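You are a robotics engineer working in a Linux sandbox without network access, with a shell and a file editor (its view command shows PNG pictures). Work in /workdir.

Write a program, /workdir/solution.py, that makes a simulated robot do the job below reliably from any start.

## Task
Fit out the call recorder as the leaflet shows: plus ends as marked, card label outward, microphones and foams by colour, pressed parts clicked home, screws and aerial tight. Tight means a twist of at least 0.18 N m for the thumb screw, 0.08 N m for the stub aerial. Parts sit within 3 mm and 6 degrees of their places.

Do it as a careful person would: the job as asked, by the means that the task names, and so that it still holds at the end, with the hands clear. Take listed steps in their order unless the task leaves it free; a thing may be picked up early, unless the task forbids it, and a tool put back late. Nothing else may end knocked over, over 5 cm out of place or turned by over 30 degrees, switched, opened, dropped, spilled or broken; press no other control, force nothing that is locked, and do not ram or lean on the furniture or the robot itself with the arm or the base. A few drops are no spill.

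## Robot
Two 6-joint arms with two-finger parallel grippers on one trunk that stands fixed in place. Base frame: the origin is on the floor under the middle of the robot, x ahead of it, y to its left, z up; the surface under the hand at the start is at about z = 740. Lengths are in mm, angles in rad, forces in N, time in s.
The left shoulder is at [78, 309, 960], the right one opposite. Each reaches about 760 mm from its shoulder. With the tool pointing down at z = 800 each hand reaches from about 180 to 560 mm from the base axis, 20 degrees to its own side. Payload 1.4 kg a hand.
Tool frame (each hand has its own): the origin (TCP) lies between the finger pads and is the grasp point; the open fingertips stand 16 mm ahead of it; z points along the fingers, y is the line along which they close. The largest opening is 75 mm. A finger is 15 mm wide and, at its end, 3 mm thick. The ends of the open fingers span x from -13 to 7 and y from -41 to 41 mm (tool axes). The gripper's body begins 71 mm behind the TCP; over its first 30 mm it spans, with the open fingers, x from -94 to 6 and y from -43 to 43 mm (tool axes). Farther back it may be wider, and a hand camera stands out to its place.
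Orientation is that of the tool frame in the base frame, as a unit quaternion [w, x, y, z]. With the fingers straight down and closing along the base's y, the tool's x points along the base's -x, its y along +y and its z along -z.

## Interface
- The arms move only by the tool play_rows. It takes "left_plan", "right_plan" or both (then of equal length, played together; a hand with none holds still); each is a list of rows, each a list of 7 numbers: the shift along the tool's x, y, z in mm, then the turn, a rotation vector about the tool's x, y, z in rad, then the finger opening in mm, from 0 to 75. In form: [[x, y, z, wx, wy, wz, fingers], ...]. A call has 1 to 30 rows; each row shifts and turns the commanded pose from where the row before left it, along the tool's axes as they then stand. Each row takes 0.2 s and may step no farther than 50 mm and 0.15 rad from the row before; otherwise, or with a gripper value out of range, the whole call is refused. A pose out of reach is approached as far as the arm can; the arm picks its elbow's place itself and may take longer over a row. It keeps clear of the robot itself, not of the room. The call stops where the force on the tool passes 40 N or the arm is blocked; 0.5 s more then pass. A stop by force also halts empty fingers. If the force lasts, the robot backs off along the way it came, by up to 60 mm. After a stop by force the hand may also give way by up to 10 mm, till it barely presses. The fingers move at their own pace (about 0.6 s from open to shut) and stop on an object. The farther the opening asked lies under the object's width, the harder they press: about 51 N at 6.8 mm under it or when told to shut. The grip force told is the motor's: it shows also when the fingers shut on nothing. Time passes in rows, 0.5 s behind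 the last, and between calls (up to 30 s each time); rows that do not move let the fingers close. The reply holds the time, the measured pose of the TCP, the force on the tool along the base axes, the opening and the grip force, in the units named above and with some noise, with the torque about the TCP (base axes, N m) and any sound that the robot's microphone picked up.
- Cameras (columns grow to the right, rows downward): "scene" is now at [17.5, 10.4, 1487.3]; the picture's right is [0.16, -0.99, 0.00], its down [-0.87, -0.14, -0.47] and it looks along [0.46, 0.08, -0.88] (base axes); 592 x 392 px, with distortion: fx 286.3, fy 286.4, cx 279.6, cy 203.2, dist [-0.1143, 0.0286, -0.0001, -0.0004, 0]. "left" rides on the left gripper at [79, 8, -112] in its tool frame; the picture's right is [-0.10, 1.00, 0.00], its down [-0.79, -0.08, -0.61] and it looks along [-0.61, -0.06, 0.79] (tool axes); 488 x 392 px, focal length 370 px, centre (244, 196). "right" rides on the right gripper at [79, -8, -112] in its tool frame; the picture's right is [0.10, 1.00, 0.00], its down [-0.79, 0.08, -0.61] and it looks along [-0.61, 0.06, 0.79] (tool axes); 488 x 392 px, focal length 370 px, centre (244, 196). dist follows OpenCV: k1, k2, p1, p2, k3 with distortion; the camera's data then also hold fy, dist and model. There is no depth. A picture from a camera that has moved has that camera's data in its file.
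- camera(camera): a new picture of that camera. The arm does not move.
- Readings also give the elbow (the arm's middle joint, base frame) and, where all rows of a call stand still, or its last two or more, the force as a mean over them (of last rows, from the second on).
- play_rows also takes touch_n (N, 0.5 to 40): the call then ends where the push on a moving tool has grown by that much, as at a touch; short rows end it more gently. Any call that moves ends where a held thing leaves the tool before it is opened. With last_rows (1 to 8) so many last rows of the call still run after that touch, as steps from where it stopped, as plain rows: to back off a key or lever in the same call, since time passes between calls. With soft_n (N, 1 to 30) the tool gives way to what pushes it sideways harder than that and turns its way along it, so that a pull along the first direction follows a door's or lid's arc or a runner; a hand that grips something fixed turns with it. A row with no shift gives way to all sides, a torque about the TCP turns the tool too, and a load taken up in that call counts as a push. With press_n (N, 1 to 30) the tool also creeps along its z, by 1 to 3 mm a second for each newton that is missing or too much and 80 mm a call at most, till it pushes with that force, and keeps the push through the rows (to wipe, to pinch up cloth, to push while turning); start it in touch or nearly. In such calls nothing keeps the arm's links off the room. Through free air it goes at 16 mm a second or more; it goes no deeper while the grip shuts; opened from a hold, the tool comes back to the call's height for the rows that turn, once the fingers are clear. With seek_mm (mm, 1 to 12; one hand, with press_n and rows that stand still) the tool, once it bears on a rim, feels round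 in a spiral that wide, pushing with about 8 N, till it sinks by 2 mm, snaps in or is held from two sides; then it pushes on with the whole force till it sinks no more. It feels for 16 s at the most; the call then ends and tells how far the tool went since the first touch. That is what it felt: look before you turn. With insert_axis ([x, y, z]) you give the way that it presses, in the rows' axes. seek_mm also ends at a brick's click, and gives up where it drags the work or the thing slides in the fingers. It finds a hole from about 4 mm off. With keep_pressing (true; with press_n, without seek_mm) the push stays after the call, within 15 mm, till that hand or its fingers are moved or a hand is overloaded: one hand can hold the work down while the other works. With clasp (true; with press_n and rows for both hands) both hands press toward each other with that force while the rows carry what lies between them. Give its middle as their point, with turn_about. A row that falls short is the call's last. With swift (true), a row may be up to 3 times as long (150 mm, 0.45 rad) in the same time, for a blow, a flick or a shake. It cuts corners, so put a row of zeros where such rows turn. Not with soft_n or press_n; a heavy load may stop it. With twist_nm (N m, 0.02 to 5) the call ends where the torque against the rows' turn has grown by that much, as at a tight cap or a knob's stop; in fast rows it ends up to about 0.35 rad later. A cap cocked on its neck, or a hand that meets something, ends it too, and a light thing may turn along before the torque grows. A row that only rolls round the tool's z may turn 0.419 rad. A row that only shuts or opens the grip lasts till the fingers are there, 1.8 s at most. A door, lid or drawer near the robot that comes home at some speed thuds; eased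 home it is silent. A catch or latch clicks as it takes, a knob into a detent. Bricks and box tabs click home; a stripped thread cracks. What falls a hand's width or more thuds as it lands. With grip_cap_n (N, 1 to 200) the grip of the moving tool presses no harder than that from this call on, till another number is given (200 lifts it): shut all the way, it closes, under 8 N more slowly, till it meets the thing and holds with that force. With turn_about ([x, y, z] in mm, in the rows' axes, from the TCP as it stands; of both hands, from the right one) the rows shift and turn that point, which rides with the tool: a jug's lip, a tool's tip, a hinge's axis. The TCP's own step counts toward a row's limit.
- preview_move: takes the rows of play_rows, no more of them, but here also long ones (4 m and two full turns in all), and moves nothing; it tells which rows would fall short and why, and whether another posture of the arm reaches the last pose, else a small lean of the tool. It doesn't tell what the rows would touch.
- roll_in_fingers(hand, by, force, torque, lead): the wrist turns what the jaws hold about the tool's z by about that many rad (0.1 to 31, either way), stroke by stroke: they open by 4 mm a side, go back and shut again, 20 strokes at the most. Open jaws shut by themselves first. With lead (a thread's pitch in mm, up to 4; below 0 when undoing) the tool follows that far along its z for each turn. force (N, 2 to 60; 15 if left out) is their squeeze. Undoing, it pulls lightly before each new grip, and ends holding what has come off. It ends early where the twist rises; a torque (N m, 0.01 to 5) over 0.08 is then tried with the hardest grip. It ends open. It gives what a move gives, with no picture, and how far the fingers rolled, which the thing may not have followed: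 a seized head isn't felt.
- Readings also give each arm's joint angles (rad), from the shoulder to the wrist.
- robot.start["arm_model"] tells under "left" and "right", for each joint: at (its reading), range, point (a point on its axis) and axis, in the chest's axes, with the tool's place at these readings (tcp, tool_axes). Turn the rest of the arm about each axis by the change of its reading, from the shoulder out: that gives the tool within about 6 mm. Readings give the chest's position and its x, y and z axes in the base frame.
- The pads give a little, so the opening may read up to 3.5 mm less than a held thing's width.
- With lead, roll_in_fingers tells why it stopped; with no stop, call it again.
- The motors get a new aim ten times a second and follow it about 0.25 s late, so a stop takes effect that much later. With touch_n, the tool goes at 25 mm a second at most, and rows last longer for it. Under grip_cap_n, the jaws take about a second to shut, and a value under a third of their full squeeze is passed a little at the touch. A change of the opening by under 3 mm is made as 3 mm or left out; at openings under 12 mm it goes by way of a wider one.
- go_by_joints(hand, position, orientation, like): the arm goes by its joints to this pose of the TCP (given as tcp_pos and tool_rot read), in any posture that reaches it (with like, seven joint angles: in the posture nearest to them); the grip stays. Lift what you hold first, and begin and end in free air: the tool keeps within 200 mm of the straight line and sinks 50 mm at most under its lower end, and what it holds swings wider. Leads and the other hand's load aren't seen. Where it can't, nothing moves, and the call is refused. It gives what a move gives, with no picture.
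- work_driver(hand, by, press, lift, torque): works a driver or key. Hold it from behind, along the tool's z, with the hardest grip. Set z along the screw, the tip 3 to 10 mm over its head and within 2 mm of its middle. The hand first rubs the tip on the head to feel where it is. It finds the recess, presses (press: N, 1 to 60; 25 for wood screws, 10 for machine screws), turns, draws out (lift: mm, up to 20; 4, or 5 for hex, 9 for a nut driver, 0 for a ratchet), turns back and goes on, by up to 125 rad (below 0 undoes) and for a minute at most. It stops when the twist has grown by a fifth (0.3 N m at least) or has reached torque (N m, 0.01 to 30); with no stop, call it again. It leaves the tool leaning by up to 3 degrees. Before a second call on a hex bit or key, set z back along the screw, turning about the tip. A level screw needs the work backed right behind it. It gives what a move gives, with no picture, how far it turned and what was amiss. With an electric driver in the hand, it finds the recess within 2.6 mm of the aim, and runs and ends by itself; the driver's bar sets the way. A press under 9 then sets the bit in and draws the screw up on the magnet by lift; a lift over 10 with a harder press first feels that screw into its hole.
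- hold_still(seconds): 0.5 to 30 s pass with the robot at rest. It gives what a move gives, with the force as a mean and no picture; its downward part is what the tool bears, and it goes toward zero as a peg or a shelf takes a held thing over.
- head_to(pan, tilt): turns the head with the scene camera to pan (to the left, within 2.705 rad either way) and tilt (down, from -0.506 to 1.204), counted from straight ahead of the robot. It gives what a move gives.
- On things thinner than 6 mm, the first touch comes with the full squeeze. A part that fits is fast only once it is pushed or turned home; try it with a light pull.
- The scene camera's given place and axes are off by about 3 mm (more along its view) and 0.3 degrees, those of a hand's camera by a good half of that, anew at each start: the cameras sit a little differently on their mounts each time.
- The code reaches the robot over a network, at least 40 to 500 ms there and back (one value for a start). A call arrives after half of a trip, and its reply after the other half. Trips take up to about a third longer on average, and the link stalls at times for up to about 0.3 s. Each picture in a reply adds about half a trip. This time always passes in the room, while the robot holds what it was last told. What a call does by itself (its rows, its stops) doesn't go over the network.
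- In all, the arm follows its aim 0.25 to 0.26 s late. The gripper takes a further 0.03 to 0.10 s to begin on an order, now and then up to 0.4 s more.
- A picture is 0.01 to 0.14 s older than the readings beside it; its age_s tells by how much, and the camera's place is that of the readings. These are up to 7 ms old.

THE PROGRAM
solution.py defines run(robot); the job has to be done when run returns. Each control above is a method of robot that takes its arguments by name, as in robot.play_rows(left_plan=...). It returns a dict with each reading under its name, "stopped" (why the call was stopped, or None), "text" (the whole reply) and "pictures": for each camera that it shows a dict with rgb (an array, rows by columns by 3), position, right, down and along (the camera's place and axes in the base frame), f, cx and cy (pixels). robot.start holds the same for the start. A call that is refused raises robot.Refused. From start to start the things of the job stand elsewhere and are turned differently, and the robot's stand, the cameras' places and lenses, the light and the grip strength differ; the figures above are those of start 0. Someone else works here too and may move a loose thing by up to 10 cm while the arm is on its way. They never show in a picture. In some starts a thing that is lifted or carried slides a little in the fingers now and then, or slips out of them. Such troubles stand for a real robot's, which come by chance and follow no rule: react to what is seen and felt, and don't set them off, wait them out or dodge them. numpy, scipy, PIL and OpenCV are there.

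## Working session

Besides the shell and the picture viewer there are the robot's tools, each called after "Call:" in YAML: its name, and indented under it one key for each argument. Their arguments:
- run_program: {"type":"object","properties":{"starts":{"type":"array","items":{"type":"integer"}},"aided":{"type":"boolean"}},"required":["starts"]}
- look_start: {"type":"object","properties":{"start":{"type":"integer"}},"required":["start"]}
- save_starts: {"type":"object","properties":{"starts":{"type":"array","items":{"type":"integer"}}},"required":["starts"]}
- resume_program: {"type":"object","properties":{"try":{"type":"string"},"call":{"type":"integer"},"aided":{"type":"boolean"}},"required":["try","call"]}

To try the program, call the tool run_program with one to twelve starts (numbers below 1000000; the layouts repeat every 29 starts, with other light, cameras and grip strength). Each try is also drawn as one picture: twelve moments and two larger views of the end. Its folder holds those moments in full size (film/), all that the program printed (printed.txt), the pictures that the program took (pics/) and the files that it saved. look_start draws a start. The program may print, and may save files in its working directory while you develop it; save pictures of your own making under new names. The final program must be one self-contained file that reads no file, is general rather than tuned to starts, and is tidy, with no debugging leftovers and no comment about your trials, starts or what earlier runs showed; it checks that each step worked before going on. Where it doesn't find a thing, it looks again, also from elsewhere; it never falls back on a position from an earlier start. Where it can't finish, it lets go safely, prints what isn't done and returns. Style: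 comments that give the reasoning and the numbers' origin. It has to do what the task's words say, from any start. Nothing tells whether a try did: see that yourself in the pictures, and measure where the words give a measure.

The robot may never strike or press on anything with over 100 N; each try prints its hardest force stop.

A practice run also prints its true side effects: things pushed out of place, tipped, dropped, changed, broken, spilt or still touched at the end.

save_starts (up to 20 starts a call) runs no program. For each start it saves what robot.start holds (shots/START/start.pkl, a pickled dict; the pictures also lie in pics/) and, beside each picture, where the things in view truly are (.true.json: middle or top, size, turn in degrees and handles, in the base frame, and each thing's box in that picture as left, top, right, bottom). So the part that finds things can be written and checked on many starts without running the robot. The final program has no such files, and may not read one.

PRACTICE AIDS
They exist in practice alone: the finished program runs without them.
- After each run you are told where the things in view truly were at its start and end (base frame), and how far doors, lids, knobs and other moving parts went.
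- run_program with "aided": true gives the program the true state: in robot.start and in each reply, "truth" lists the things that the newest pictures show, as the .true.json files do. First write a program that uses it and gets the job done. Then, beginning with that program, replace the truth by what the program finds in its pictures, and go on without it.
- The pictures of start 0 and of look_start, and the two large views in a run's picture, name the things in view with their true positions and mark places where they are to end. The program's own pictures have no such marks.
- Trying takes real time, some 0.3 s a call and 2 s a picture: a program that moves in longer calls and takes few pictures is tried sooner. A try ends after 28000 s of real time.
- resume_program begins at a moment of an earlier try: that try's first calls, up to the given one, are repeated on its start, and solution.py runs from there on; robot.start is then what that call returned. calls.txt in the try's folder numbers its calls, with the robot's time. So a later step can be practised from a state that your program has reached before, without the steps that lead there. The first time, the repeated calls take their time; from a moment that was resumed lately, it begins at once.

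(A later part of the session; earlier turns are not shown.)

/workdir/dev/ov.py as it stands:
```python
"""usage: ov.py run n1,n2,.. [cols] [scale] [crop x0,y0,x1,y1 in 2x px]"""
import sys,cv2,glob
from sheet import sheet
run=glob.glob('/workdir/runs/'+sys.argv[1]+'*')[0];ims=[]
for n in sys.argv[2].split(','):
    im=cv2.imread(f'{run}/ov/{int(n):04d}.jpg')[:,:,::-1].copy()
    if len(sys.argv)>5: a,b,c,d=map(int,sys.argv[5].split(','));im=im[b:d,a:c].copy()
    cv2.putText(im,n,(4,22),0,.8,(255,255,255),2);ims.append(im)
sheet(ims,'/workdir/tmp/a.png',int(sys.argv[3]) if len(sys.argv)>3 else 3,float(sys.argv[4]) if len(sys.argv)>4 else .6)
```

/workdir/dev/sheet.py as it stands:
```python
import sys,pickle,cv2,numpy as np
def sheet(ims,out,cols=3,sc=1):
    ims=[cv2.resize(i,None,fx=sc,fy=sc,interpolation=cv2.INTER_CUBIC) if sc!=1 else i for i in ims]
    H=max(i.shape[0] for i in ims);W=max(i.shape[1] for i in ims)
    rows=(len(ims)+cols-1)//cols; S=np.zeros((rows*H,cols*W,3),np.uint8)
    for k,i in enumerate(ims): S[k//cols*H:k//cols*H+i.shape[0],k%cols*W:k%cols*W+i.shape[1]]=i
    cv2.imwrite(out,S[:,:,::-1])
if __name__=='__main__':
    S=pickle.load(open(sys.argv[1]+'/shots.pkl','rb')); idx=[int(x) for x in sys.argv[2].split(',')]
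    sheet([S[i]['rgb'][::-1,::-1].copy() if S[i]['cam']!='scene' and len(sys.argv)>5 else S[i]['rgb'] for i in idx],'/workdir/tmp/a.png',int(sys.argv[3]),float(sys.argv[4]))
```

```bash
cd /workdir && grep -v "still?\| turn [0-9]* .*-0.0[0-6][0-9]* 2[0-9]" runs/014_start30/printed.txt | cut -c1-200 | sed -n '130,175p' | grep -v "^Trying\|^Not"; echo ------; grep -v "still?\| turn [0-9]* .*-0.0[0-5][0-9]* 2[0-9]\|  err" runs/014_start43/printed.txt | sed 's/np.float64//g' | cut -c1-190 | head -150
```

```text
[508 721]   err [-1.42 -2.4 ] -0.0 h 32.5
[509 722]   err [-0.24 -0.07] -0.0 h 31.6
[510 723] dipped [ 1.19  1.83 28.95] [0.8, -0.4, 1.0]
[511 724] glided 19.9 [-0.11 -0.55 25.79] [0.2, -0.4, 1.1]
[512 726] glided 10.9 [-0.16 -0.78 11.55] [0.5, 0.1, 1.0]
[513 728] glided 1.9 [0.81 1.27 7.1 ] [-0.7, -1.1, -0.2]
[522 736] look right [('lid', 0.78, np.float64(0.34)), ('screw 2', 0.79, np.float64(0.96))] ov/0522.jpg
[531 755] look left [('screw 2', 0.82, np.float64(0.99))] ov/0531.jpg
[538 761] look left [('screw 2', 0.82, np.float64(0.97))] ov/0538.jpg
[542 767] at grip [ 0.29 -0.01  0.17  0.    0.    0.  ]
[542 767] stroke 3.926990816987241 [-0.54  0.34  0.55 -0.91 -0.03  1.85]
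[543 769] shut 24.1 22.7 [ 0.5   0.03  0.28 -0.01 -0.01  0.03]
[557 786] truth [317.0, 98.0, 790.0] yaw -13.0 tilt 0
[561 797] shut 24.4 22.8 [-0.26  0.7   1.49  0.01 -0.01  0.  ]
[575 814] truth [317.0, 98.0, 789.0] yaw 123.0 tilt 0
[580 827] shut 24.1 21.9 [-0.45  0.38  1.47  0.   -0.02  0.  ]
[594 844] truth [317.0, 98.0, 789.0] yaw -102.0 tilt 0
[599 856] shut 24.4 22.8 [-0.74  0.29  2.13  0.   -0.02  0.  ]
[613 873] truth [317.0, 99.0, 788.0] yaw 35.0 tilt 0
[619 886] shut 24.1 22.7 [ 0.21  0.33  2.09 -0.   -0.02 -0.  ]
[633 903] truth [318.0, 99.0, 787.0] yaw 169.0 tilt 0
[639 917] shut 24.4 22.8 [ 0.48  0.29  3.25 -0.   -0.02 -0.  ]
[653 934] truth [318.0, 99.0, 787.0] yaw -53.0 tilt 0
[657 946] shut 24.1 22.2 [ 0.12  0.64  2.97 -0.   -0.02  0.  ]
[671 962] truth [318.0, 99.0, 786.0] yaw 83.0 tilt 0
[676 975] shut 24.1 23.3 [-0.3   0.05  3.83 -0.01 -0.02 -0.  ]
[690 991] truth [318.0, 99.0, 786.0] yaw -140.0 tilt 0
[695 1004] shut 24.4 23.2 [ 0.2  -0.1   4.11 -0.01 -0.02 -0.  ]
[701 1015]  turn 30 [ 0.12 -0.02  4.46  0.01 -0.   -0.07] [-2.0, -0.1, 1.4] [-0.53, -0.42, 0.17] -0.077 24.4
[709 1021] truth [318.0, 99.0, 785.0] yaw -3.0 tilt 0
[715 1035] shut 24.1 23.1 [-0.96 -0.23  4.85 -0.01 -0.03 -0.  ]
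[716 1036]  turn 0 [ 0.27 -0.81  5.96 -0.03 -0.   -0.09] [-3.1, 1.9, 3.0] [0.12, -0.26, 0.52] -0.102 24.1
[719 1038] truth [318.0, 99.0, 785.0] yaw -27.0 tilt 0
[727 1046] look left [('lid', 0.76, np.float64(0.45)), ('screw 2', 0.77, np.float64(0.98))] ov/0727.jpg
[727 1046] check screw 2 True True [2.25 5.34 0.02] [318.0, 99.0, 785.0] yaw -27.0 tilt 0 [347.0, -1.0, 764.0] yaw 118.0 tilt 0
[734 1053] look left [('screw 2', 0.8, np.float64(0.99))] ov/0734.jpg
[741 1059] look left [('screw 2', 0.8, np.float64(0.95))] ov/0741.jpg
[748 1067] at grip [-1.03  3.04  6.48 -0.03 -0.02  0.  ]
[748 1067] stroke 3.926990816987241 [-0.55  0.39  0.52 -0.89 -0.01  1.83]
[749 1069] shut 24.4 23.0 [-0.73  0.7   6.32 -0.03 -0.04  0.07]
[750 1071]  turn 0 [-1.41  0.53  6.69 -0.03 -0.01 -0.07] [-1.8, 2.3, 2.0] [0.03, -0.13, 0.36] -0.081 24.1
[753 1073] truth [317.0, 99.0, 785.0] yaw -28.0 tilt 0
[758 1078] look left [('lid', 0.76, np.float64(0.44)), ('screw 2', 0.78, np.float64(0.98))] ov/0758.jpg
[758 1078] check screw 2 True True [1.55 3.74 0.02] [317.0, 99.0, 785.0] yaw -28.0 tilt 0 [347.0, -1.0, 764.0] yaw 118.0 tilt 0
[765 1086] look left [('screw 2', 0.8, np.float64(0.99))] ov/0765.jpg
[772 1091] look left [('screw 2', 0.8, np.float64(0.95))] ov/0772.jpg
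------
[6 12] survey ov/0006.jpg
[6 12] survey case:[ 0.8 -0.6 -0. ] lid:[1.  0.6 0.5] red foam:[-0.  -0.6 -1.5] yellow foam:[ 2.4 -1.6 -1.5] red microphone:[ 2.7 -3.6  0. ] yellow microphone:[ 0.8 -1.1 -0. ] cell 1:[ 1.  -
[13 25] inspect right [ 629.83 -104.55  764.  ] doubt: ['lid', 'board', 'block', 'leaflet', 'red foam', 'yellow foam', 'yellow microphone', 'cell 1', 'cell 2', 'cell 3', 'cell 4', 'aerial', 
[21 40] inspect left [666.16 196.01 760.5 ] doubt: ['block', 'leaflet', 'red foam', 'yellow foam', 'yellow microphone', 'cell 1', 'cell 2', 'cell 3', 'cell 4', 'aerial', 'screw 1', 'screw 2'
[24 49] inspect right [ 462.16 -385.58  755.  ] doubt: ['leaflet', 'cell 1', 'cell 2', 'cell 3', 'cell 4', 'screw 2', 'card'] ov/0024.jpg
[26 54] lost lid
[26 54] inspect right [354.39 -39.65 753.  ] doubt: ['lid', 'leaflet', 'cell 2', 'cell 4', 'screw 2', 'card'] ov/0026.jpg
[29 66] inspect left [321.17 176.18 753.  ] doubt: ['lid', 'leaflet', 'screw 2', 'card'] ov/0029.jpg
[37 82] inspect right [ 247.99 -329.11  749.  ] doubt: ['lid', 'leaflet', 'card'] ov/0037.jpg
[40 93] inspect left [442.48 239.33 764.59] doubt: ['lid', 'leaflet'] ov/0040.jpg
[43 99] survey ov/0043.jpg
[50 109] inspect left [668.81 194.39 760.5 ] doubt: ['leaflet'] ov/0050.jpg
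[50 109] case: staying 586.3355519084236 best [(4.0), (4.1), (4.1)]
[50 109] case to [330. -75.] 3.141592653589793 right 2.8 [ 0.21  0.45 -0.87] ['cell 1', 'cell 3']
[50 109] relay cell 1 left 3.3 [337.01  72.99 753.  ] [-0.71  0.71 -0.  ]
[57 124] look left [('cell 1', 0.67, (1.0))] ov/0057.jpg
[64 130] look left [('cell 1', 0.68, (1.0))] ov/0064.jpg
[67 135] at grip [ 0.53 -1.19  0.07 -0.   -0.   -0.  ]
[68 136] shut 25.0 50.2
[69 139] lifted [ 1.19 -4.05  7.38  0.02  0.01 -0.  ]
[71 142] look left [('cell 1', 0.76, (0.99))] ov/0071.jpg
[73 146] down [ 4.37  0.72 -0.55 -0.    0.01 -0.  ] [0.2, -0.2, 6.2]
[77 151] look left [('cell 1', 0.68, (1.0))] ov/0077.jpg
[77 151] case: staying 587.1906778494372 best [(2.8), (2.8), (2.9)]
[77 151] case to [330. -75.] 3.141592653589793 right 2.8 [ 0.21  0.45 -0.87] ['cell 3']
[77 151] relay cell 3 right 4.5 [260.    84.05 753.  ] [-0. -1. -0.]
[85 173] look right [('cell 3', 0.65, (1.0))] ov/0085.jpg
[92 179] look right [('cell 3', 0.69, (1.0))] ov/0092.jpg
[94 182] at grip [-0.25  0.6  -0.05 -0.   -0.    0.  ]
[95 184] shut 25.0 50.1
[96 186] lifted [-0.7   3.76  4.61 -0.01 -0.01  0.  ]
[103 194] look right [('cell 3', 0.74, (0.99))] ov/0103.jpg
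[105 198] down [ 1.54 -0.93 -2.37 -0.   -0.    0.  ] [0.1, 0.8, 4.5]
[115 208] look right [('cell 3', 0.69, (1.0))] ov/0115.jpg
[115 208] case: staying 582.4112227932585 best [(1.6), (1.6), (1.7)]
[115 208] case to [330. -75.] 3.141592653589793 right 2.8 [ 0.21  0.45 -0.87] []
[122 220] look right [('case', 0.74, (0.37))] ov/0122.jpg
[130 227] look right [('case', 0.67, (0.37))] ov/0130.jpg
[133 232] at grip [ 2.12  0.8  -0.59 -0.01  0.01  0.01]
[134 233] shut 2.9 50.2
[135 236] lifted [10.98  4.63  9.88 -0.03  0.01  0.02]
[137 240] look right [('case', 0.73, (0.33))] ov/0137.jpg
[139 245] down [-2.89  6.51 -2.11 -0.03  0.    0.02] [-1.5, -2.4, -6.2]
[145 252] look right [('case', 0.64, (0.38))] ov/0145.jpg
[145 252] case: staying 0.025926189286960454 best [(1.6), (1.6), (1.7)]
[145 252] located case:[ 3.5 -2.   0.3] lid:[3.8 0.3 0.5] board:[ 3.2 -1.3  0.5] red foam:[ 3.  -2.8 -1.8] yellow foam:[ 3.4 -2.7 -1.7] red microphone:[ 5.3 -3.8 -0.5] yellow microphone:[ 3.
[145 252] ===== lid lid left 7.5 [ 0.62 -0.15 -0.77]
[153 271] look left [('lid', 0.74, (0.63))] ov/0153.jpg
[155 273] look left [('lid', 0.72, (0.76))] ov/0155.jpg
[159 279] at grip [-0.24  0.09 -1.    0.    0.   -0.  ]
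[160 280] shut 69.4 50.3
[161 283] lifted [ 1.28  0.06  4.78  0.   -0.01 -0.  ]
[168 291] look left [('case', 0.0, (0.01)), ('lid', 0.46, (0.77))] ov/0168.jpg
[176 299] look left [('case', 0.0, (0.0)), ('lid', 0.49, (0.77))] ov/0176.jpg
[176 299] in hand [ 0.05  0.1  -0.98  0.   -0.    3.14] case:[ 3.5 -1.9  0.3] lid:[ 3.  -3.4  1. ]
[181 304] dipped [ 2.49 -3.42 11.72] [-2.0, 2.2, 2.6]
[182 306] glided 8.7 [ 2.38 -3.42 11.79] [0.1, 0.0, 2.1]
[183 308] glided -0.3 [ 2.   -6.33 10.47] [-2.8, 5.2, 8.0]
Trying again: the lid stuck 10 mm over its place
[193 318] look left [('case', 0.0, (0.0)), ('lid', 0.46, (0.77))] ov/0193.jpg
[201 325] look left [('case', 0.0, (0.01)), ('lid', 0.5, (0.77))] ov/0201.jpg
[201 325] in hand [ 0.08  0.15 -0.98  0.   -0.01  3.14] case:[ 3.5 -1.9  0.3] lid:[ 3.4 -3.3  0.7]
[204 329] dipped [ 2.8  -4.53 11.67] [-0.9, 1.6, 2.5]
[205 330] glided 8.7 [ 2.56 -4.33 11.45] [0.1, -0.8, 1.1]
[206 332] glided -0.3 [ 2.78 -5.61 10.69] [-1.7, 3.2, 6.4]
Trying again: the lid stuck 11 mm over its place
[216 343] look left [('case', 0.0, (0.0)), ('lid', 0.51, (0.77))] ov/0216.jpg
[224 350] look left [('case', 0.0, (0.01)), ('lid', 0.54, (0.75))] ov/0224.jpg
[224 350] in hand [ 0.38 -2.09 -0.61 -0.   -0.02  3.14] case:[ 3.5 -1.9  0.3] lid:[ 3.  -1.   1.6]
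[231 358] dipped [ 1.59 -2.79 12.32] [-3.0, 4.5, 4.1]
[232 360] glided 6.3 [ 1.77 -3.02 12.51] [-1.5, 2.4, 5.4]
Trying again: the lid stuck 13 mm over its place
[239 370] look left [('lid', 0.66, (0.76))] ov/0239.jpg
[241 375] down [-3.93 -0.88 -0.76  0.   -0.   -0.01] [0.9, 0.2, -0.7]
[252 386] look left [('lid', 0.74, (0.69))] ov/0252.jpg
[252 386] ===== lid lid right 2.5 [ 0.01  0.26 -0.97]
[260 402] look right [('lid', 0.61, (0.62))] ov/0260.jpg
[267 408] look right [('lid', 0.65, (0.57))] ov/0267.jpg
[273 416] at grip [ 0.89  0.03 -1.17 -0.   -0.01  0.01]
[274 417] shut 13.4 50.4
[275 420] lifted [ 3.16  1.07  5.04 -0.01  0.    0.01]
[278 429] look right [('case', 0.86, (0.08)), ('lid', 0.73, (0.54))] ov/0278.jpg
[281 432] look right [('case', 0.8, (0.12)), ('lid', 0.65, (0.54))] ov/0281.jpg
[281 432] in hand [ 1.6  -0.13 -0.91 -0.    0.01  0.01] case:[ 3.9 -1.8 -0.1] lid:[ 4.9 -2.2  0.4]
[284 436] dipped [-1.3  -0.32  4.64] [0.2, -1.0, -0.1]
[285 438] glided -1.4 [0.87 0.6  0.47] [0.2, -0.3, 0.2]
[286 439] bear 7.5 (0.31064375198332705, (-1.2443531233853946), 0.007956003949114209) [-0.7, 1.5, 9.8] None
[287 441] bear 15.0 (0.6501018836172004, (-1.9924971991471239), 0.009658028884425669) [0.7, 0.6, 17.8] None
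[288 443] bear 22.5 (3.243447323930472, (-3.965913533919206), 0.01819558782869762) [-1.0, -0.4, 24.5] None
[289 444] bear 30.0 (6.619680535238726, (-7.647190492704453), 0.031151896344398855) [-0.5, 0.9, 26.7] None
[290 445] eased (1.5811687630636913, (0.46864726346541374), 0.004842697669027182)
[294 450] look right [('case', 0.82, (0.51)), ('lid', 0.7, (0.62))] ov/0294.jpg
[294 450] check lid True True [0.92 0.08 0.01] [327.0, -42.0, 782.0] yaw 179.0 tilt 0 [326.0, -63.0, 764.0] yaw 179.0 tilt 0
[294 450] ===== thumb screw screw 2 right 3.8 [-0.32 -0.48 -0.82]
[301 460] look right [('screw 2', 0.8, (0.99))] ov/0301.jpg
[304 463] look right [('screw 2', 0.67, (0.99))] ov/0304.jpg
[309 471] at grip [ 8.09  0.69 -8.35 -0.01  0.03 -0.01]
[310 472] shut 22.7 49.5
[311 474] lifted [-4.22 -2.67 -3.6   0.01 -0.02  0.  ]
[318 484] look right [('case', 0.0, (0.06)), ('lid', 0.67, (0.16)), ('screw 2', 0.56, (0.92))] ov/0318.jpg
[326 492] look right [('case', 0.0, (0.09)), ('lid', 0.52, (0.07)), ('screw 2', 0.61, (0.93))] ov/0326.jpg
[326 492] in hand [ 9.69 -0.07 -0.89 -0.01  0.13  0.  ] case:[ 3.8 -1.6 -0.2] lid:[ 3.3 -0.9  0.5] screw 2:[ 1.6  2.2 -1.1]
[335 502] dipped [-1.33 -1.12 22.53] [-0.4, -0.3, 0.3]
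[336 503] glided 19.5 [ 4.32  2.62 22.37] [0.3, 0.0, 0.0]
[337 505] glided 10.5 [ 4.33  8.62 21.05] [0.7, -1.8, 6.3]
Trying again: the screw 2 stuck 21 mm over its place
[347 515] look right [('case', 0.0, (0.01)), ('lid', 0.0, (0.0)), ('screw 2', 0.7, (0.92))] ov/0347.jpg
[355 522] look right [('case', 0.0, (0.08)), ('lid', 0.56, (0.06)), ('screw 2', 0.72, (0.92))] ov/0355.jpg
[355 522] in hand [ 9.93 -0.13 -0.44 -0.01  0.12  0.  ] case:[ 3.7 -1.5 -0.2] lid:[ 3.3 -0.8  0.6] screw 2:[ 1.2  3.5 -0.8]
[363 531] dipped [ 1.52  0.77 22.62] [-0.8, 0.1, 1.2]
[364 532] glided 19.6 [ 5.46  3.45 25.11] [2.4, 0.5, -1.0]
[365 534] glided 10.6 [ 5.8   6.56 21.14] [0.3, -2.3, 6.0]
Trying again: the screw 2 stuck 21 mm over its place
[375 544] look right [('case', 0.0, (0.01)), ('lid', 0.77, (0.0)), ('screw 2', 0.61, (0.91))] ov/0375.jpg
[383 552] look right [('case', 0.0, (0.08)), ('lid', 0.52, (0.06)), ('screw 2', 0.39, (0.91))] ov/0383.jpg
[383 552] in hand [10.63 -0.04 -0.32 -0.01  0.12  0.  ] case:[ 3.7 -1.5 -0.2] lid:[ 3.2 -0.7  0.6] screw 2:[-0.1  4.8 -0.9]
[389 559] dipped [ 0.16 -0.25 22.3 ] [-0.1, -1.1, -0.3]
[390 560] glided 19.3 [ 3.75  2.94 21.7 ] [0.0, -0.4, 0.9]
[391 562] glided 10.3 [ 4.61  9.78 21.21] [0.5, -1.8, 5.2]
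Trying again: the screw 2 stuck 21 mm over its place
[396 573] look right [('screw 2', 0.85, (0.91))] ov/0396.jpg
[398 577] down [ 0.34  3.   -2.53 -0.01 -0.   -0.  ] [-0.6, 0.4, 1.6]
[403 583] look right [('screw 2', 0.77, (1.0))] ov/0403.jpg
[403 583] ===== thumb screw screw 2 right 4.2 [-0.57  0.   -0.82]
[405 586] look right [('screw 2', 0.82, (1.0))] ov/0405.jpg
[407 588] look right [('screw 2', 0.81, (1.0))] ov/0407.jpg
[412 595] at grip [ 1.64  0.4  -1.22  0.    0.01  0.  ]
[413 596] shut 24.0 49.8
[414 599] lifted [-1.74  1.6  -0.62  0.   -0.01 -0.  ]
[421 609] look right [('case', 0.0, (0.01)), ('lid', 0.0, (0.0)), ('screw 2', 0.65, (0.96))] ov/0421.jpg
[429 617] look right [('case', 0.0, (0.05)), ('lid', 0.68, (0.03)), ('screw 2', 0.42, (0.95))] ov/0429.jpg
[429 617] in hand [ 1.71  0.1   0.44 -0.   -0.03  0.  ] case:[ 4.6 -1.6  0.2] lid:[ 5.2 -1.   0.5] screw 2:[ 6.5 -2.9  0.5]
[430 618] dipped [ 0.77  0.32 22.55] [1.3, -0.3, -0.1]
[431 620] glided 19.5 [ 1.64  2.29 22.37] [2.3, -2.7, 4.1]
[432 621] glided 10.5 [ 1.37  2.09 21.42] [2.7, -7.4, 13.6]
Trying again: the screw 2 stuck 21 mm over its place
Not done: thumb screw
[442 634] look right [('case', 0.0, (0.01)), ('lid', 0.0, (0.01)), ('screw 2', 0.77, (0.95))] ov/0442.jpg
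[450 642] look right [('case', 0.0, (0.05)), ('lid', 0.52, (0.02)), ('screw 2', 0.72, (0.95))] ov/0450.jpg
[450 642] in hand [ 2.6   0.1   0.89  0.   -0.06 -0.  ] case:[ 4.6 -1.6  0.1] lid:[ 5.4 -2.   0.5] screw 2:[ 4.4 -3.   0.9]
[453 645] dipped [ 1.15  0.21 23.69] [-0.4, -0.1, 0.6]
[454 647] glided 20.7 [ 2.93  2.89 25.44] [-2.6, -1.0, 0.3]
[455 648] glided 11.7 [ 7.36  4.99 24.05] [-2.1, -0.7, 3.3]
Trying again: the screw 2 stuck 24 mm over its place
[465 658] look right [('case', 0.0, (0.0)), ('lid', 0.0, (0.0)), ('screw 2', 0.76, (0.94))] ov/0465.jpg
[473 666] look right [('case', 0.0, (0.06)), ('lid', 0.5, (0.02)), ('screw 2', 0.76, (0.94))] ov/0473.jpg
[473 666] in hand [ 2.7   0.04  0.83  0.   -0.06 -0.  ] case:[ 4.6 -1.6  0.1] lid:[ 5.4 -1.9  0.5] screw 2:[ 4.3 -2.7  0.4]
[476 670] dipped [-0.71 -0.15 21.82] [-0.4, -1.1, 1.4]
[477 671] glided 18.8 [ 2.88  2.84 24.38] [-0.5, 0.5, 1.0]
[478 673] glided 9.8 [ 9.24  7.27 23.4 ] [-0.9, 0.0, 3.2]
```

```bash
cd /workdir && grep -v "still?\| turn [0-9]* .*-0.0[0-5][0-9]* 2[0-9]\|  err" runs/014_start43/printed.txt | sed 's/np.float64//g' | cut -c1-170 | sed -n '175,270p' | grep -v "nowhere"
```

```text
[556 778] look right [('screw 2', 0.9, (0.94))] ov/0556.jpg
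[558 782] down [-2.81  2.57 -4.27 -0.02 -0.01  0.  ] [0.3, -0.1, 1.3]
[563 788] look right [('screw 2', 0.84, (1.0))] ov/0563.jpg
[563 788] ===== aerial aerial right 2.7 [-0. -0. -1.]
[570 799] look right [('aerial', 0.79, (0.99))] ov/0570.jpg
[577 805] look right [('aerial', 0.78, (0.99))] ov/0577.jpg
[584 815] at grip [ 0.18  1.81 -2.61 -0.02  0.01 -0.  ]
[585 816] shut 19.8 50.1
[586 818] lifted [-3.47  0.49  4.57 -0.01 -0.02 -0.  ]
[593 826] look right [('case', 0.62, (0.73)), ('aerial', 0.71, (0.95))] ov/0593.jpg
[596 830] look right [('case', 0.57, (0.62)), ('aerial', 0.7, (0.95))] ov/0596.jpg
[596 830] in hand [-0.47 -0.07 -0.94 -0.01 -0.02  0.  ] case:[ 4.7 -1.4  0.3] aerial:[ 4.8 -0.8 -0.5]
[600 835] dipped [ 0.81  0.72 10.45] [-0.4, -0.2, 0.8]
[601 836] glided 7.5 [2.64 1.82 9.34] [0.5, 0.8, 1.6]
[602 838] glided -1.5 [4.11 2.67 8.36] [0.2, 1.6, 7.6]
Trying again: the aerial stuck 8 mm over its place
[612 848] look right [('case', 0.61, (0.81)), ('aerial', 0.72, (0.93))] ov/0612.jpg
[620 857] look right [('case', 0.57, (0.73)), ('aerial', 0.69, (0.93))] ov/0620.jpg
[620 857] in hand [-0.6  -0.08 -0.68 -0.01 -0.02  0.  ] case:[ 4.7 -1.3  0.3] aerial:[ 5.4 -1.7  0.4]
[626 863] dipped [0.63 0.1  9.54] [-0.8, -0.9, 0.6]
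[627 865] glided 6.5 [1.95 1.04 8.48] [1.4, 0.0, 0.7]
[628 866] glided -2.5 [0.67 0.42 3.08] [-0.1, -1.1, 4.4]
[637 875] look right [('case', 0.6, (0.87)), ('aerial', 0.65, (1.0))] ov/0637.jpg
[644 884] look right [('aerial', 0.65, (1.0))] ov/0644.jpg
[651 891] look right [('aerial', 0.65, (1.0))] ov/0651.jpg
[658 900] at grip [ 0.82 -0.37 -2.96  0.01 -0.    0.  ]
[658 900] stroke 3.926990816987241 [ 0.71  0.34  0.59 -0.94  0.02  1.83]
[659 902] shut 20.2 23.5 [ 0.74 -0.23 -3.01  0.01 -0.01  0.03]
[673 919] truth [325.0, -123.0, 817.0] yaw 60.0 tilt 0
[679 933] shut 19.8 24.4 [-0.81  1.17 -4.23  0.   -0.02  0.  ]
[680 935]  turn 0 [-0.77 -0.63 -3.35 -0.   -0.02 -0.03] [-1.4, -0.8, 3.3] [0.03, 0.25, 0.03] -0.045 19.8
[681 937]  turn 6 [-2.98 -0.49 -3.33 -0.   -0.01 -0.04] [-3.6, -2.3, 3.4] [0.11, -0.04, 0.05] -0.044 19.8
[682 938]  turn 12 [-3.27 -0.74 -3.32 -0.01 -0.01 -0.03] [-1.1, -0.8, 2.1] [-0.01, 0.02, 0.03] -0.045 19.8
[683 940]  turn 18 [-4.1  -0.22 -3.86 -0.   -0.02 -0.02] [1.5, 0.0, 3.5] [0.0, 0.09, 0.04] -0.034 19.8
[684 942]  turn 24 [-3.63  0.67 -3.95 -0.01 -0.01 -0.04] [2.3, -0.7, 2.7] [-0.05, -0.12, 0.05] -0.055 19.8
[693 950] truth [325.0, -123.0, 816.0] yaw -163.0 tilt 0
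[697 962] shut 20.2 23.4 [-0.65  0.91 -5.53 -0.01 -0.01  0.  ]
[711 979] truth [325.0, -123.0, 816.0] yaw -26.0 tilt 0
[715 991] shut 19.8 25.2 [-0.77  0.83 -5.48 -0.   -0.02  0.  ]
[716 993]  turn 0 [-0.65 -0.56 -4.76 -0.01 -0.01 -0.02] [-1.7, -1.4, 3.2] [0.04, 0.05, 0.03] -0.039 19.8
[717 994]  turn 6 [-2.69 -0.58 -4.99 -0.   -0.01 -0.04] [-1.4, -0.8, 2.0] [-0.07, 0.18, 0.06] -0.044 19.8
[718 996]  turn 12 [-3.11 -0.76 -4.95 -0.   -0.01 -0.03] [-2.4, -2.4, 2.5] [0.17, -0.17, 0.01] -0.043 19.8
[719 998]  turn 18 [-3.89 -0.31 -5.5  -0.   -0.01 -0.03] [1.2, 0.9, 2.0] [0.03, 0.13, 0.04] -0.046 19.8
[720 1000]  turn 24 [-2.94  0.59 -5.42 -0.   -0.   -0.03] [2.4, -0.7, 2.5] [-0.07, 0.04, 0.01] -0.05 19.8
[721 1002]  turn 30 [-1.    0.18 -5.18 -0.   -0.01 -0.03] [1.4, -1.4, 2.2] [-0.04, 0.03, 0.02] -0.044 19.8
[729 1008] truth [325.0, -123.0, 815.0] yaw 111.0 tilt 0
[735 1022] shut 19.8 25.4 [ 0.15 -0.28 -7.23 -0.   -0.01 -0.  ]
[736 1024]  turn 0 [ 0.92 -0.52 -6.35 -0.   -0.   -0.03] [-1.5, -2.1, 3.5] [0.07, 0.27, 0.04] -0.044 19.8
[737 1025]  turn 6 [-0.86 -0.69 -6.3  -0.   -0.   -0.04] [-2.1, 0.4, 4.1] [-0.14, 0.25, 0.03] -0.048 19.8
[738 1027]  turn 12 [-1.35 -0.52 -6.31 -0.    0.   -0.04] [-3.1, -2.2, 3.9] [0.11, -0.06, 0.01] -0.045 19.8
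[739 1029]  turn 18 [-2.   -0.41 -6.9  -0.   -0.   -0.03] [1.8, -0.8, 3.0] [0.19, 0.15, 0.01] -0.045 19.8
[740 1031]  turn 24 [-1.83  0.51 -6.73 -0.   -0.01 -0.05] [1.0, -0.5, 3.5] [0.01, 0.15, 0.2] -0.06 19.8
[741 1033]  turn 30 [ 1.91  0.02 -6.63 -0.01 -0.   -0.06] [3.0, -1.2, 2.5] [-0.08, -0.01, 0.28] -0.069 19.8
[749 1039] truth [325.0, -123.0, 815.0] yaw -79.0 tilt 0
[757 1047] look right [('case', 0.72, (0.48)), ('aerial', 0.71, (1.0))] ov/0757.jpg
[757 1047] check aerial True True [0.73 1.3  0.  ] [325.0, -123.0, 815.0] yaw -79.0 tilt 0 [326.0, -63.0, 764.0] yaw 179.0 tilt 0
[757 1047] relay red microphone right 105.7 [507.   -53.   752.25] [ 0.71  0.71 -0.07]
[759 1058] look right [('red microphone', 0.65, (0.99))] ov/0759.jpg
[766 1065] look right [('red microphone', 0.62, (1.0))] ov/0766.jpg
[774 1076] at grip [ 4.37 -7.13 -0.49  0.04  0.02 -0.01]
[775 1077] shut 19.8 50.1
[776 1079] lifted [-1.5  2.5 -0.3  0.  -0.   0. ]
[783 1088] look right [('red microphone', 0.65, (0.98))] ov/0783.jpg
[785 1093] down [-11.29  -0.36  -9.03   0.    -0.03  -0.  ] [1.1, -0.6, 0.8]
[790 1098] look right [('red microphone', 0.67, (1.0))] ov/0790.jpg
[790 1098] relay red microphone right 105.6 [507.   -53.   752.25] [ 0.71  0.71 -0.07]
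[797 1111] look right [('red microphone', 0.66, (1.0))] ov/0797.jpg
[804 1117] look right [('red microphone', 0.62, (0.99))] ov/0804.jpg
[811 1127] at grip [10.38  2.32  0.91 -0.02  0.06  0.  ]
[812 1128] shut 20.2 49.7
[813 1131] lifted [-5.28 -0.81 -1.94 -0.   -0.   -0.  ]
[814 1132] astray [ 0.    0.02 -0.05  0.02  0.01  0.  ]
[821 1138] look right [('red microphone', 0.68, (1.0))] ov/0821.jpg
[823 1143] down [-8.45 -5.06 -8.57  0.01 -0.02 -0.  ] [-1.7, -0.9, 0.2]
[828 1149] look right [('red microphone', 0.67, (1.0))] ov/0828.jpg
[828 1149] ===== red microphone red microphone left 9.5 [ 0.09 -0.54 -0.84]
[836 1165] look left [('red microphone', 0.67, (1.0))] ov/0836.jpg
Trying again: there is no room for the hand
[839 1170] relay red microphone right 105.6 [507.   -53.   752.25] [ 0.71  0.71 -0.07]
[847 1192] look right [('red microphone', 0.69, (1.0))] ov/0847.jpg
[855 1199] look right [('red microphone', 0.65, (1.0))] ov/0855.jpg
[862 1210] at grip [11.54  2.96  1.21 -0.03  0.06  0.01]
[863 1211] shut 20.2 50.3
[864 1214] lifted [-6.79 -2.22 -4.61 -0.   -0.01  0.  ]
Trying again: the red microphone can't be put there
Trying again: the red microphone lies badly in the hand
Not done: red microphone
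Not done: yellow microphone
```

```bash
cd /workdir && grep -v "still?\| turn [0-9]* .*-0.0[0-5][0-9]* 2[0-9]\|  err\| look \|inspect\|survey" runs/014_start45/printed.txt | sed 's/np.float64//g' | cut -c1-170 | head -190
```

```text
[23 65] lost lid
[50 141] case: staying 216.5870555491237 best [(1.9), (2.1), (2.1)]
[50 141] case to [330.  75.] -2.8797932657906444 right 2.8 [-0.    0.26 -0.97] []
[70 182] at grip [-1.08 -0.46 -2.12  0.01 -0.01 -0.  ]
[71 183] shut 3.0 54.2
[72 186] lifted [ 8.53  9.49 11.3  -0.04  0.02  0.01]
[76 197] down [-1.38  6.29 -3.99 -0.04 -0.    0.01] [2.5, 2.1, -5.7]
[82 205] case: staying 0.4834900057155005 best [(1.9), (2.1), (2.1)]
[82 205] located case:[ 1.  -0.7  0.8] lid:[ 1.8 -2.1  0.4] board:[ 2.7 -0.9  0.6] red foam:[ 0.9 -3.  -1.6] yellow foam:[ 0.5 -3.3 -1.6] red microphone:[ 1.2 -2.9  0.5] 
Trying again: the lid can't be taken
Trying again: the lid can't be taken
Trying again: the lid can't be taken
Trying again: the lid can't be taken
Trying again: the lid can't be taken
Not done: lid
[93 226] relay screw 2 right 104.5 [ 273.81 -103.81  752.6 ] [ 0.71 -0.71 -0.  ]
[102 244] at grip [ 0.78 -0.11  0.34  0.    0.   -0.01]
[103 246] shut 23.9 54.4
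[104 248] lifted [ 2.27  3.31  0.61 -0.    0.    0.01]
[108 260] down [ 0.16  0.37 -2.64 -0.   -0.01 -0.  ] [-1.2, -1.4, 3.8]
[113 267] relay screw 2 right 103.3 [ 267.1 -120.   752.6] [ 1.  0. -0.]
[123 284] at grip [-0.04  0.75  1.32 -0.01 -0.01  0.  ]
[124 285] shut 23.9 53.9
[125 288] lifted [ 1.43 -2.5   0.25  0.   -0.    0.  ]
[129 296] down [ 4.36 -2.27 -2.82  0.01  0.01 -0.  ] [-2.3, -1.8, 5.3]
[134 303] relay screw 2 right 103.3 [ 267.1 -120.   752.6] [ 1.  0. -0.]
[142 317] at grip [ 0.59  0.25  2.48 -0.   -0.   -0.  ]
[143 319] shut 23.6 54.0
[144 321] lifted [ 2.56 -0.54  1.13  0.    0.   -0.01]
[148 328] down [ 2.87 -0.62 -2.15  0.    0.01 -0.  ] [0.8, 0.0, 6.8]
[153 335] relay screw 2 right 103.3 [ 267.1 -120.   752.6] [ 1.  0. -0.]
[161 349] at grip [ 1.05 -0.2   1.08  0.   -0.   -0.  ]
[162 351] shut 23.6 54.1
[163 354] lifted [ 2.67 -0.51  1.4   0.01  0.01 -0.  ]
[167 360] down [ 3.31 -1.53 -1.8   0.01  0.01 -0.  ] [-0.5, -0.3, 6.7]
[172 367] relay screw 2 right 103.3 [ 267.1 -120.   752.6] [ 1.  0. -0.]
[180 381] at grip [ 0.77 -0.6   2.34  0.    0.    0.  ]
[181 383] shut 23.6 53.7
[182 385] lifted [ 1.89 -0.65  2.17  0.    0.01 -0.  ]
[186 392] down [ 2.75 -0.13 -1.88  0.01  0.01 -0.  ] [-1.4, -1.2, 6.8]
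Not done: thumb screw
[191 399] ===== thumb screw screw 2 left 6.1 [-0.5  -0.28 -0.82]
[199 423] at grip [ 0.35  0.31  1.1   0.    0.   -0.01]
[200 424] shut 44.1 53.9
Trying again: the fingers shut to 44.1 mm on the screw 2
[207 445] ===== thumb screw screw 2 left 5.8 [-0.5  -0.28 -0.82]
[220 475] at grip [ 0.28 -3.13 -3.17  0.01  0.    0.01]
[221 476] shut 26.6 54.0
[222 479] lifted [-3.    3.24  6.33 -0.02  0.01 -0.01]
[227 490] in hand [ 3.63  0.   -1.   -0.   -0.01 -0.  ] case:[ 0.5 -2.1  1.4] lid:[ 1.9 -3.5  0.4] screw 2:[  6.1 -11.2  -1.1]
[236 504] dipped [ 1.45 -0.71 25.52] [-0.6, 0.1, 2.1]
[237 506] glided 19.5 [ 0.28 -0.4  22.49] [-4.1, 1.0, 0.1]
[238 508] glided 10.5 [ 1.05  0.06 16.41] [-2.7, 1.3, 1.9]
[239 510] glided 1.5 [1.97 1.85 8.66] [-3.3, 1.1, 1.7]
Trying again: the screw 2 stuck 9 mm over its place
[249 524] in hand [ 3.63  0.   -1.   -0.   -0.01 -0.  ] case:[ 0.6 -2.1  1.4] lid:[ 0.9 -1.7  0.5] screw 2:[ 5.9 -8.9 -0.9]
[255 533] dipped [ 1.11 -0.45 25.54] [-0.9, -0.4, 0.8]
[256 535] glided 19.5 [-0.06  0.79 22.12] [-2.1, 0.8, 0.9]
[257 537] glided 10.5 [-1.57  1.42 11.79] [-3.7, 1.4, 1.0]
[258 538] glided 1.5 [-1.04  3.94  3.78] [-3.6, 2.1, 1.8]
Trying again: the hand can't stand over the screw 2
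Trying again: the hand can't stand over the screw 2
Not done: thumb screw
[273 562] ===== aerial aerial right 2.7 [-0. -0. -1.]
[291 598] at grip [ 0.04  0.56  0.92  0.    0.02 -0.01]
[292 599] shut 19.8 54.1
[293 602] lifted [-1.9   4.34  6.   -0.02  0.01 -0.01]
[308 623] in hand [ 1.02  0.12  1.55  0.   -0.02 -0.  ] case:[ 0.6 -2.   1.2] aerial:[-0.4 -1.7  0.4]
[311 628] dipped [-0.54 -0.42  2.68] [-0.6, -1.2, 2.2]
[312 630] glided -0.3 [-0.22  0.61  2.97] [1.1, 1.8, 2.9]
[339 678] at grip [-0.43  0.31  0.23 -0.   -0.   -0.  ]
[339 678] stroke 3.926990816987241 [-0.66  0.57  0.25 -0.82 -0.02  1.96]
[340 680] shut 20.1 26.3 [-0.64  0.35  1.99 -0.    0.    0.02]
[354 703] truth [341.0, 27.0, 817.0] yaw 105.0 tilt 0
[358 716] shut 20.1 21.2 [-0.71  0.13  2.72 -0.01 -0.   -0.  ]
[372 738] truth [341.0, 27.0, 816.0] yaw -119.0 tilt 0
[376 752] shut 20.1 26.5 [-0.    0.11  2.97 -0.01 -0.   -0.  ]
[390 774] truth [342.0, 27.0, 816.0] yaw 20.0 tilt 0
[394 786] shut 20.1 26.9 [ 0.   -0.04  2.27 -0.01  0.   -0.  ]
[408 809] truth [342.0, 27.0, 815.0] yaw 154.0 tilt 0
[412 822] shut 20.1 26.2 [-0.45  0.59  3.45 -0.01 -0.01 -0.  ]
[417 832]  turn 24 [-2.53  0.17  4.29  0.    0.   -0.05] [1.0, -3.5, 3.1] [-0.02, -0.02, 0.2] -0.065 20.1
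[418 834]  turn 30 [ 1.57  0.14  4.63  0.   -0.   -0.06] [-0.2, -2.3, 0.8] [0.0, 0.0, 0.25] -0.064 20.5
[426 844] truth [341.0, 27.0, 815.0] yaw -32.0 tilt 0
[434 854] check aerial True True [1.94 2.62 0.02] [341.0, 27.0, 815.0] yaw -32.0 tilt 0 [327.0, 85.0, 764.0] yaw -166.0 tilt 0
[434 854] ===== red microphone red microphone right 6.1 [ 0.37 -0.29 -0.88]
[445 881] at grip [ 0.57 -0.64 -0.93  0.   -0.    0.  ]
[446 883] shut 14.4 54.1
[447 886] lifted [ 8.41 -4.52  7.96  0.02  0.01 -0.01]
[457 901] in hand [ 0.15 -0.15 -1.88  0.   -0.01  0.  ] case:[-0.5 -2.1  0.9] red microphone:[ 0.3 -4.3  2.1]
[466 914] dipped [-0.27  0.3   9.97] [-3.9, -0.6, 0.7]
[467 916] glided 1.0 [-1.24  0.16  2.46] [-3.4, -1.4, 1.4]
[492 962] at grip [ 0.32  2.73  0.61 -0.02 -0.    0.  ]
[493 964] shut 19.8 53.8
[494 965] bear 7.5 (0.6866184522209692, (-0.4921676485801072), (0.017297638647089983)) [-2.0, 0.9, 9.8] None
[495 967] bear 15.0 (1.1657243116159226, (-1.72018980774601), (0.021868005029777596)) [-1.3, 1.0, 17.5] None
[496 969]    >> heard: snap
[496 969] bear 22.5 (2.9956471215328997, (-4.362564653166487), (0.02973755439631111)) [-0.1, 0.2, 22.7] None
[497 971] eased (0.5059603853210343, (0.1576135258078466), (0.017663121673794094))
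[506 983] check red microphone True True [0.06 0.27 0.01] [424.0, 48.0, 801.0] yaw -70.0 tilt 0 [326.0, 85.0, 764.0] yaw -166.0 tilt 0
[506 983] ===== yellow microphone yellow microphone right 2.9 [ 0.  0. -1.]
[526 1024] at grip [-1.29  0.58 -0.19 -0.    0.02 -0.  ]
[527 1025] shut 14.4 53.6
[528 1028] lifted [-4.5   4.57  8.35 -0.02  0.   -0.01]
[533 1039] in hand [ 0.85  0.08 -0.59  0.   -0.01 -0.  ] case:[ 0.6 -2.1  0.8] yellow microphone:[-0.1 -2.2  1.8]
[542 1052] dipped [-2.14 -3.54  3.32] [-1.3, -2.2, -0.3]
[543 1054] glided 0.3 [-1.54 -1.02  1.02] [0.7, 2.0, 2.3]
[544 1056] bear 7.5 (2.758302249041844, (-1.194795844623286), (0.02077334570826348)) [0.2, -1.5, 10.2] None
[545 1058]    >> heard: snap
[545 1058] bear 15.0 (1.5396618917045501, (-3.234876670362496), (0.019444188070287447)) [1.6, -0.9, 17.3] None
[546 1060] eased (1.5823065942503192, (-0.5946806424279885), (0.019533896008591227))
[550 1065] check yellow microphone True True [ 0.58 -0.25  0.01] [259.0, 6.0, 801.0] yaw -155.0 tilt 0 [326.0, 85.0, 764.0] yaw -166.0 tilt 0
[550 1065] ===== red foam red foam right 2.4 [ 0.26  0.03 -0.96]
[559 1082] at grip [ 0.66  0.45  1.48 -0.   -0.   -0.  ]
[560 1083] shut 25.1 1.4
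Trying again: the fingers shut to 25.1 mm on the red foam
[571 1102] ===== red foam red foam right 2.4 [ 0.25  0.11 -0.96]
[580 1120] at grip [-0.99 -1.03  2.4   0.02 -0.   -0.  ]
[581 1121]    >> stopped in row 1 (right hand): the held thing left the tool; the commanded pose is now the measured one
[581 1121] shut 24.7 0.1
Trying again: the fingers shut to 24.7 mm on the red foam
[587 1134] ===== red foam red foam right 2.4 [ 0.25  0.11 -0.96]
[594 1149] at grip [ 0.39 -0.07  0.13  0.    0.01  0.  ]
[595 1151]    >> stopped in row 1 (right hand): the held thing left the tool; the commanded pose is now the measured one
[595 1151] shut 23.2 5.8
[596 1154] lifted [3.29 0.62 2.05 0.   0.01 0.01]
[601 1162] in hand [ 2.57 -0.48  0.19 -0.   -0.11  0.  ] case:[ 0.6 -2.1  1. ] red foam:[ 0.6 -3.9 -1.5]
[604 1168] dipped [ 0.61  0.32 29.45] [-2.3, -2.0, 0.9]
[605 1170] glided 23.4 [ 1.84  1.47 28.51] [4.2, 3.9, 2.2]
[606 1172] glided 14.4 [ 2.98  2.46 21.82] [2.0, 3.5, 3.8]
[607 1174] bear 5.0 (1.7908189346266812, (16.061183268867808), (0.009391945179040252)) [-1.2, 0.0, 6.2] None
[608 1176] bear 10.0 (3.413138829192252, (-3.3604189906515103), (0.028859156741453035)) [0.3, -0.4, 2.0] None
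[609 1177] eased (3.7231850047608717, (8.62968244147055), (0.0026743607838576925))
Trying again: the red foam won't go home
[611 1180] lost red foam
[612 1181]    >> heard: thud
[620 1196] ===== red foam red foam left 5.5 [-0.1  -0.56 -0.82]
[637 1230] at grip [ 1.7   2.12 -3.   -0.03  0.02 -0.03]
[638 1231] shut 25.8 9.8
[639 1234]    >> stopped in row 4 (left hand): the held thing left the tool; the commanded pose is now the measured one
Trying again: stopped in row 4 (left hand): the held thing left the tool; the commanded pose is now the measured one
[647 1250] in hand [ 11.09   0.65 -10.36   0.    -0.2   -0.  ] case:[ 0.6 -2.1  0.8] red foam:[ 0.7 -1.9  0.4]
[656 1263] dipped [ 3.62 -2.77 35.98] [-1.1, 0.1, 2.4]
[657 1264] glided 33.0 [ 3.88 -2.96 36.14] [-2.3, 1.5, 0.5]
[658 1266] glided 24.0 [ 8.53 -6.14 34.36] [0.0, -0.2, 2.8]
Trying again: the red foam stuck 34 mm over its place
Not done: red foam
[669 1287] down [-5.93 -0.54 -2.69  0.   -0.01  0.01] [0.4, 1.5, 3.5]
[679 1301] ===== yellow foam yellow foam right 2.3 [-0.01 -0.02 -1.  ]
[695 1332] at grip [-0.78 -0.98  3.84  0.   -0.   -0.  ]
[696 1335]    >> stopped in row 1 (right hand): the held thing left the tool; the commanded pose is now the measured one
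[696 1335] shut 23.2 3.3
[697 1338] lifted [ 1.17  2.23  3.04 -0.01  0.01 -0.  ]
[702 1346] in hand [-0.07 -1.85  4.36 -0.   -0.02 -0.  ] case:[ 0.4 -2.5  0.9] yellow foam:[ 0.6 -3.2 -0.6]
[708 1355] dipped [-0.49 -0.22 31.24] [-0.2, -0.7, 2.5]
[709 1358] glided 25.2 [ 1.6  -0.56 23.74] [1.0, -0.9, 1.6]
[710 1359] glided 16.2 [ 1.16 -0.08 20.39] [1.1, 0.1, 4.1]
[711 1361] bear 5.0 (1.0052902001383237, (15.810568534670779), (0.002806726124327504)) [0.6, 0.4, 4.5] None
[712 1363] bear 10.0 (3.3690916861334625, (2.4292359165276594), (0.022395168985187248)) [-0.1, 0.4, 2.4] None
[713 1365] eased (5.781317520262011, (8.060968547900188), (0.027825379462669386))
Trying again: the yellow foam won't go home
[715 1368] lost yellow foam
[717 1372]    >> heard: thud
[823 1584] lost lid
[855 1660] lost screw 2
[910 1766] lost screw 2
[937 1827] lost screw 2
[948 1854] lost screw 2
[960 1882] lost screw 2
Trying again: no yellow foam is to be seen
Not done: yellow foam
```

```bash
cd /workdir && ls runs/014_start45/ov | tr '\n' ' ' | cut -c1-1500; ls runs/014_start45/film; grep -n "" runs/014_start45/calls.txt | sed -n '695,720p' | cut -c1-200; python dev/ov.py 014_start45 599,601,700,702 2 0.6
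```

```text
0006.jpg 0006.pkl 0014.jpg 0014.pkl 0018.jpg 0018.pkl 0021.jpg 0021.pkl 0023.jpg 0023.pkl 0026.jpg 0026.pkl 0030.jpg 0030.pkl 0039.jpg 0039.pkl 0043.jpg 0043.pkl 0050.jpg 0050.pkl 0058.jpg 0058.pkl 0065.jpg 0065.pkl 0074.jpg 0074.pkl 0082.jpg 0082.pkl 0095.jpg 0095.pkl 0097.jpg 0097.pkl 0106.jpg 0106.pkl 0113.jpg 0113.pkl 0117.jpg 0117.pkl 0119.jpg 0119.pkl 0127.jpg 0127.pkl 0134.jpg 0134.pkl 0136.jpg 0136.pkl 0138.jpg 0138.pkl 0146.jpg 0146.pkl 0153.jpg 0153.pkl 0155.jpg 0155.pkl 0157.jpg 0157.pkl 0165.jpg 0165.pkl 0172.jpg 0172.pkl 0174.jpg 0174.pkl 0176.jpg 0176.pkl 0184.jpg 0184.pkl 0191.jpg 0191.pkl 0194.jpg 0194.pkl 0196.jpg 0196.pkl 0207.jpg 0207.pkl 0212.jpg 0212.pkl 0216.jpg 0216.pkl 0224.jpg 0224.pkl 0227.jpg 0227.pkl 0244.jpg 0244.pkl 0249.jpg 0249.pkl 0262.jpg 0262.pkl 0269.jpg 0269.pkl 0279.jpg 0279.pkl 0286.jpg 0286.pkl 0300.jpg 0300.pkl 0308.jpg 0308.pkl 0321.jpg 0321.pkl 0330.jpg 0330.pkl 0337.jpg 0337.pkl 0434.jpg 0434.pkl 0437.jpg 0437.pkl 0440.jpg 0440.pkl 0454.jpg 0454.pkl 0457.jpg 0457.pkl 0476.jpg 0476.pkl 0479.jpg 0479.pkl 0486.jpg 0486.pkl 0506.jpg 0506.pkl 0515.jpg 0515.pkl 0522.jpg 0522.pkl 0530.jpg 0530.pkl 0533.jpg 0533.pkl 0550.jpg 0550.pkl 0552.jpg 0552.pkl 0554.jpg 0554.pkl 0571.jpg 0571.pkl 0573.jpg 0573.pkl 0575.jpg 0575.pkl 0587.jpg 0587.pkl 0589.jpg 0589.pkl 0591.jpg 0591.pkl 0598.jpg 0598.pkl 0601.jpg 0601.pkl 0620.jpg 0620.pkl 0623.jpg 0623.pkl 0630.jpg 0630.pkl 0644.jpg 0644.pkl 0647.jpg 0647.pkl 0667.jpg 0667.pkl 0679.jpg 0679.pkl 0688.j
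00_0s.png
01_50s.png
02_112s.png
03_238s.png
04_378s.png
05_580s.png
06_803s.png
07_998s.png
08_1230s.png
09_1548s.png
10_1866s.png
11_2037s.png
695:695 1332.5 s play_rows
696:696 1334.7 s play_rows
697:697 1337.6 s play_rows
698:698 1341.3 s play_rows
699:699 1341.7 s camera
700:700 1343.9 s play_rows
701:701 1345.6 s play_rows
702:702 1346.0 s camera
703:703 1348.1 s play_rows
704:704 1349.4 s play_rows
705:705 1350.8 s play_rows
706:706 1352.2 s play_rows
707:707 1353.6 s play_rows
708:708 1355.2 s play_rows
709:709 1357.5 s play_rows
710:710 1359.4 s play_rows
711:711 1361.3 s play_rows
712:712 1363.2 s play_rows
713:713 1365.0 s play_rows
714:714 1366.5 s hold_still
715:715 1367.9 s hold_still
716:716 1369.2 s play_rows
717:717 1371.7 s play_rows
718:718 1374.2 s play_rows
719:719 1374.7 s camera
720:720 1376.6 s hold_still[ WARN:0@0.009] global loadsave.cpp:275 findDecoder imread_('/workdir/runs/014_start45/ov/0599.jpg'): can't open/read file: check file path/integrity
Traceback (most recent call last):
  File "/workdir/dev/ov.py", line 6, in <module>
    im=cv2.imread(f'{run}/ov/{int(n):04d}.jpg')[:,:,::-1].copy()
       ~~~~~~~~~~~~~~~~~~~~~~~~~~~~~~~~~~~~~~~~^^^^^^^^^^
TypeError: 'NoneType' object is not subscriptable
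```

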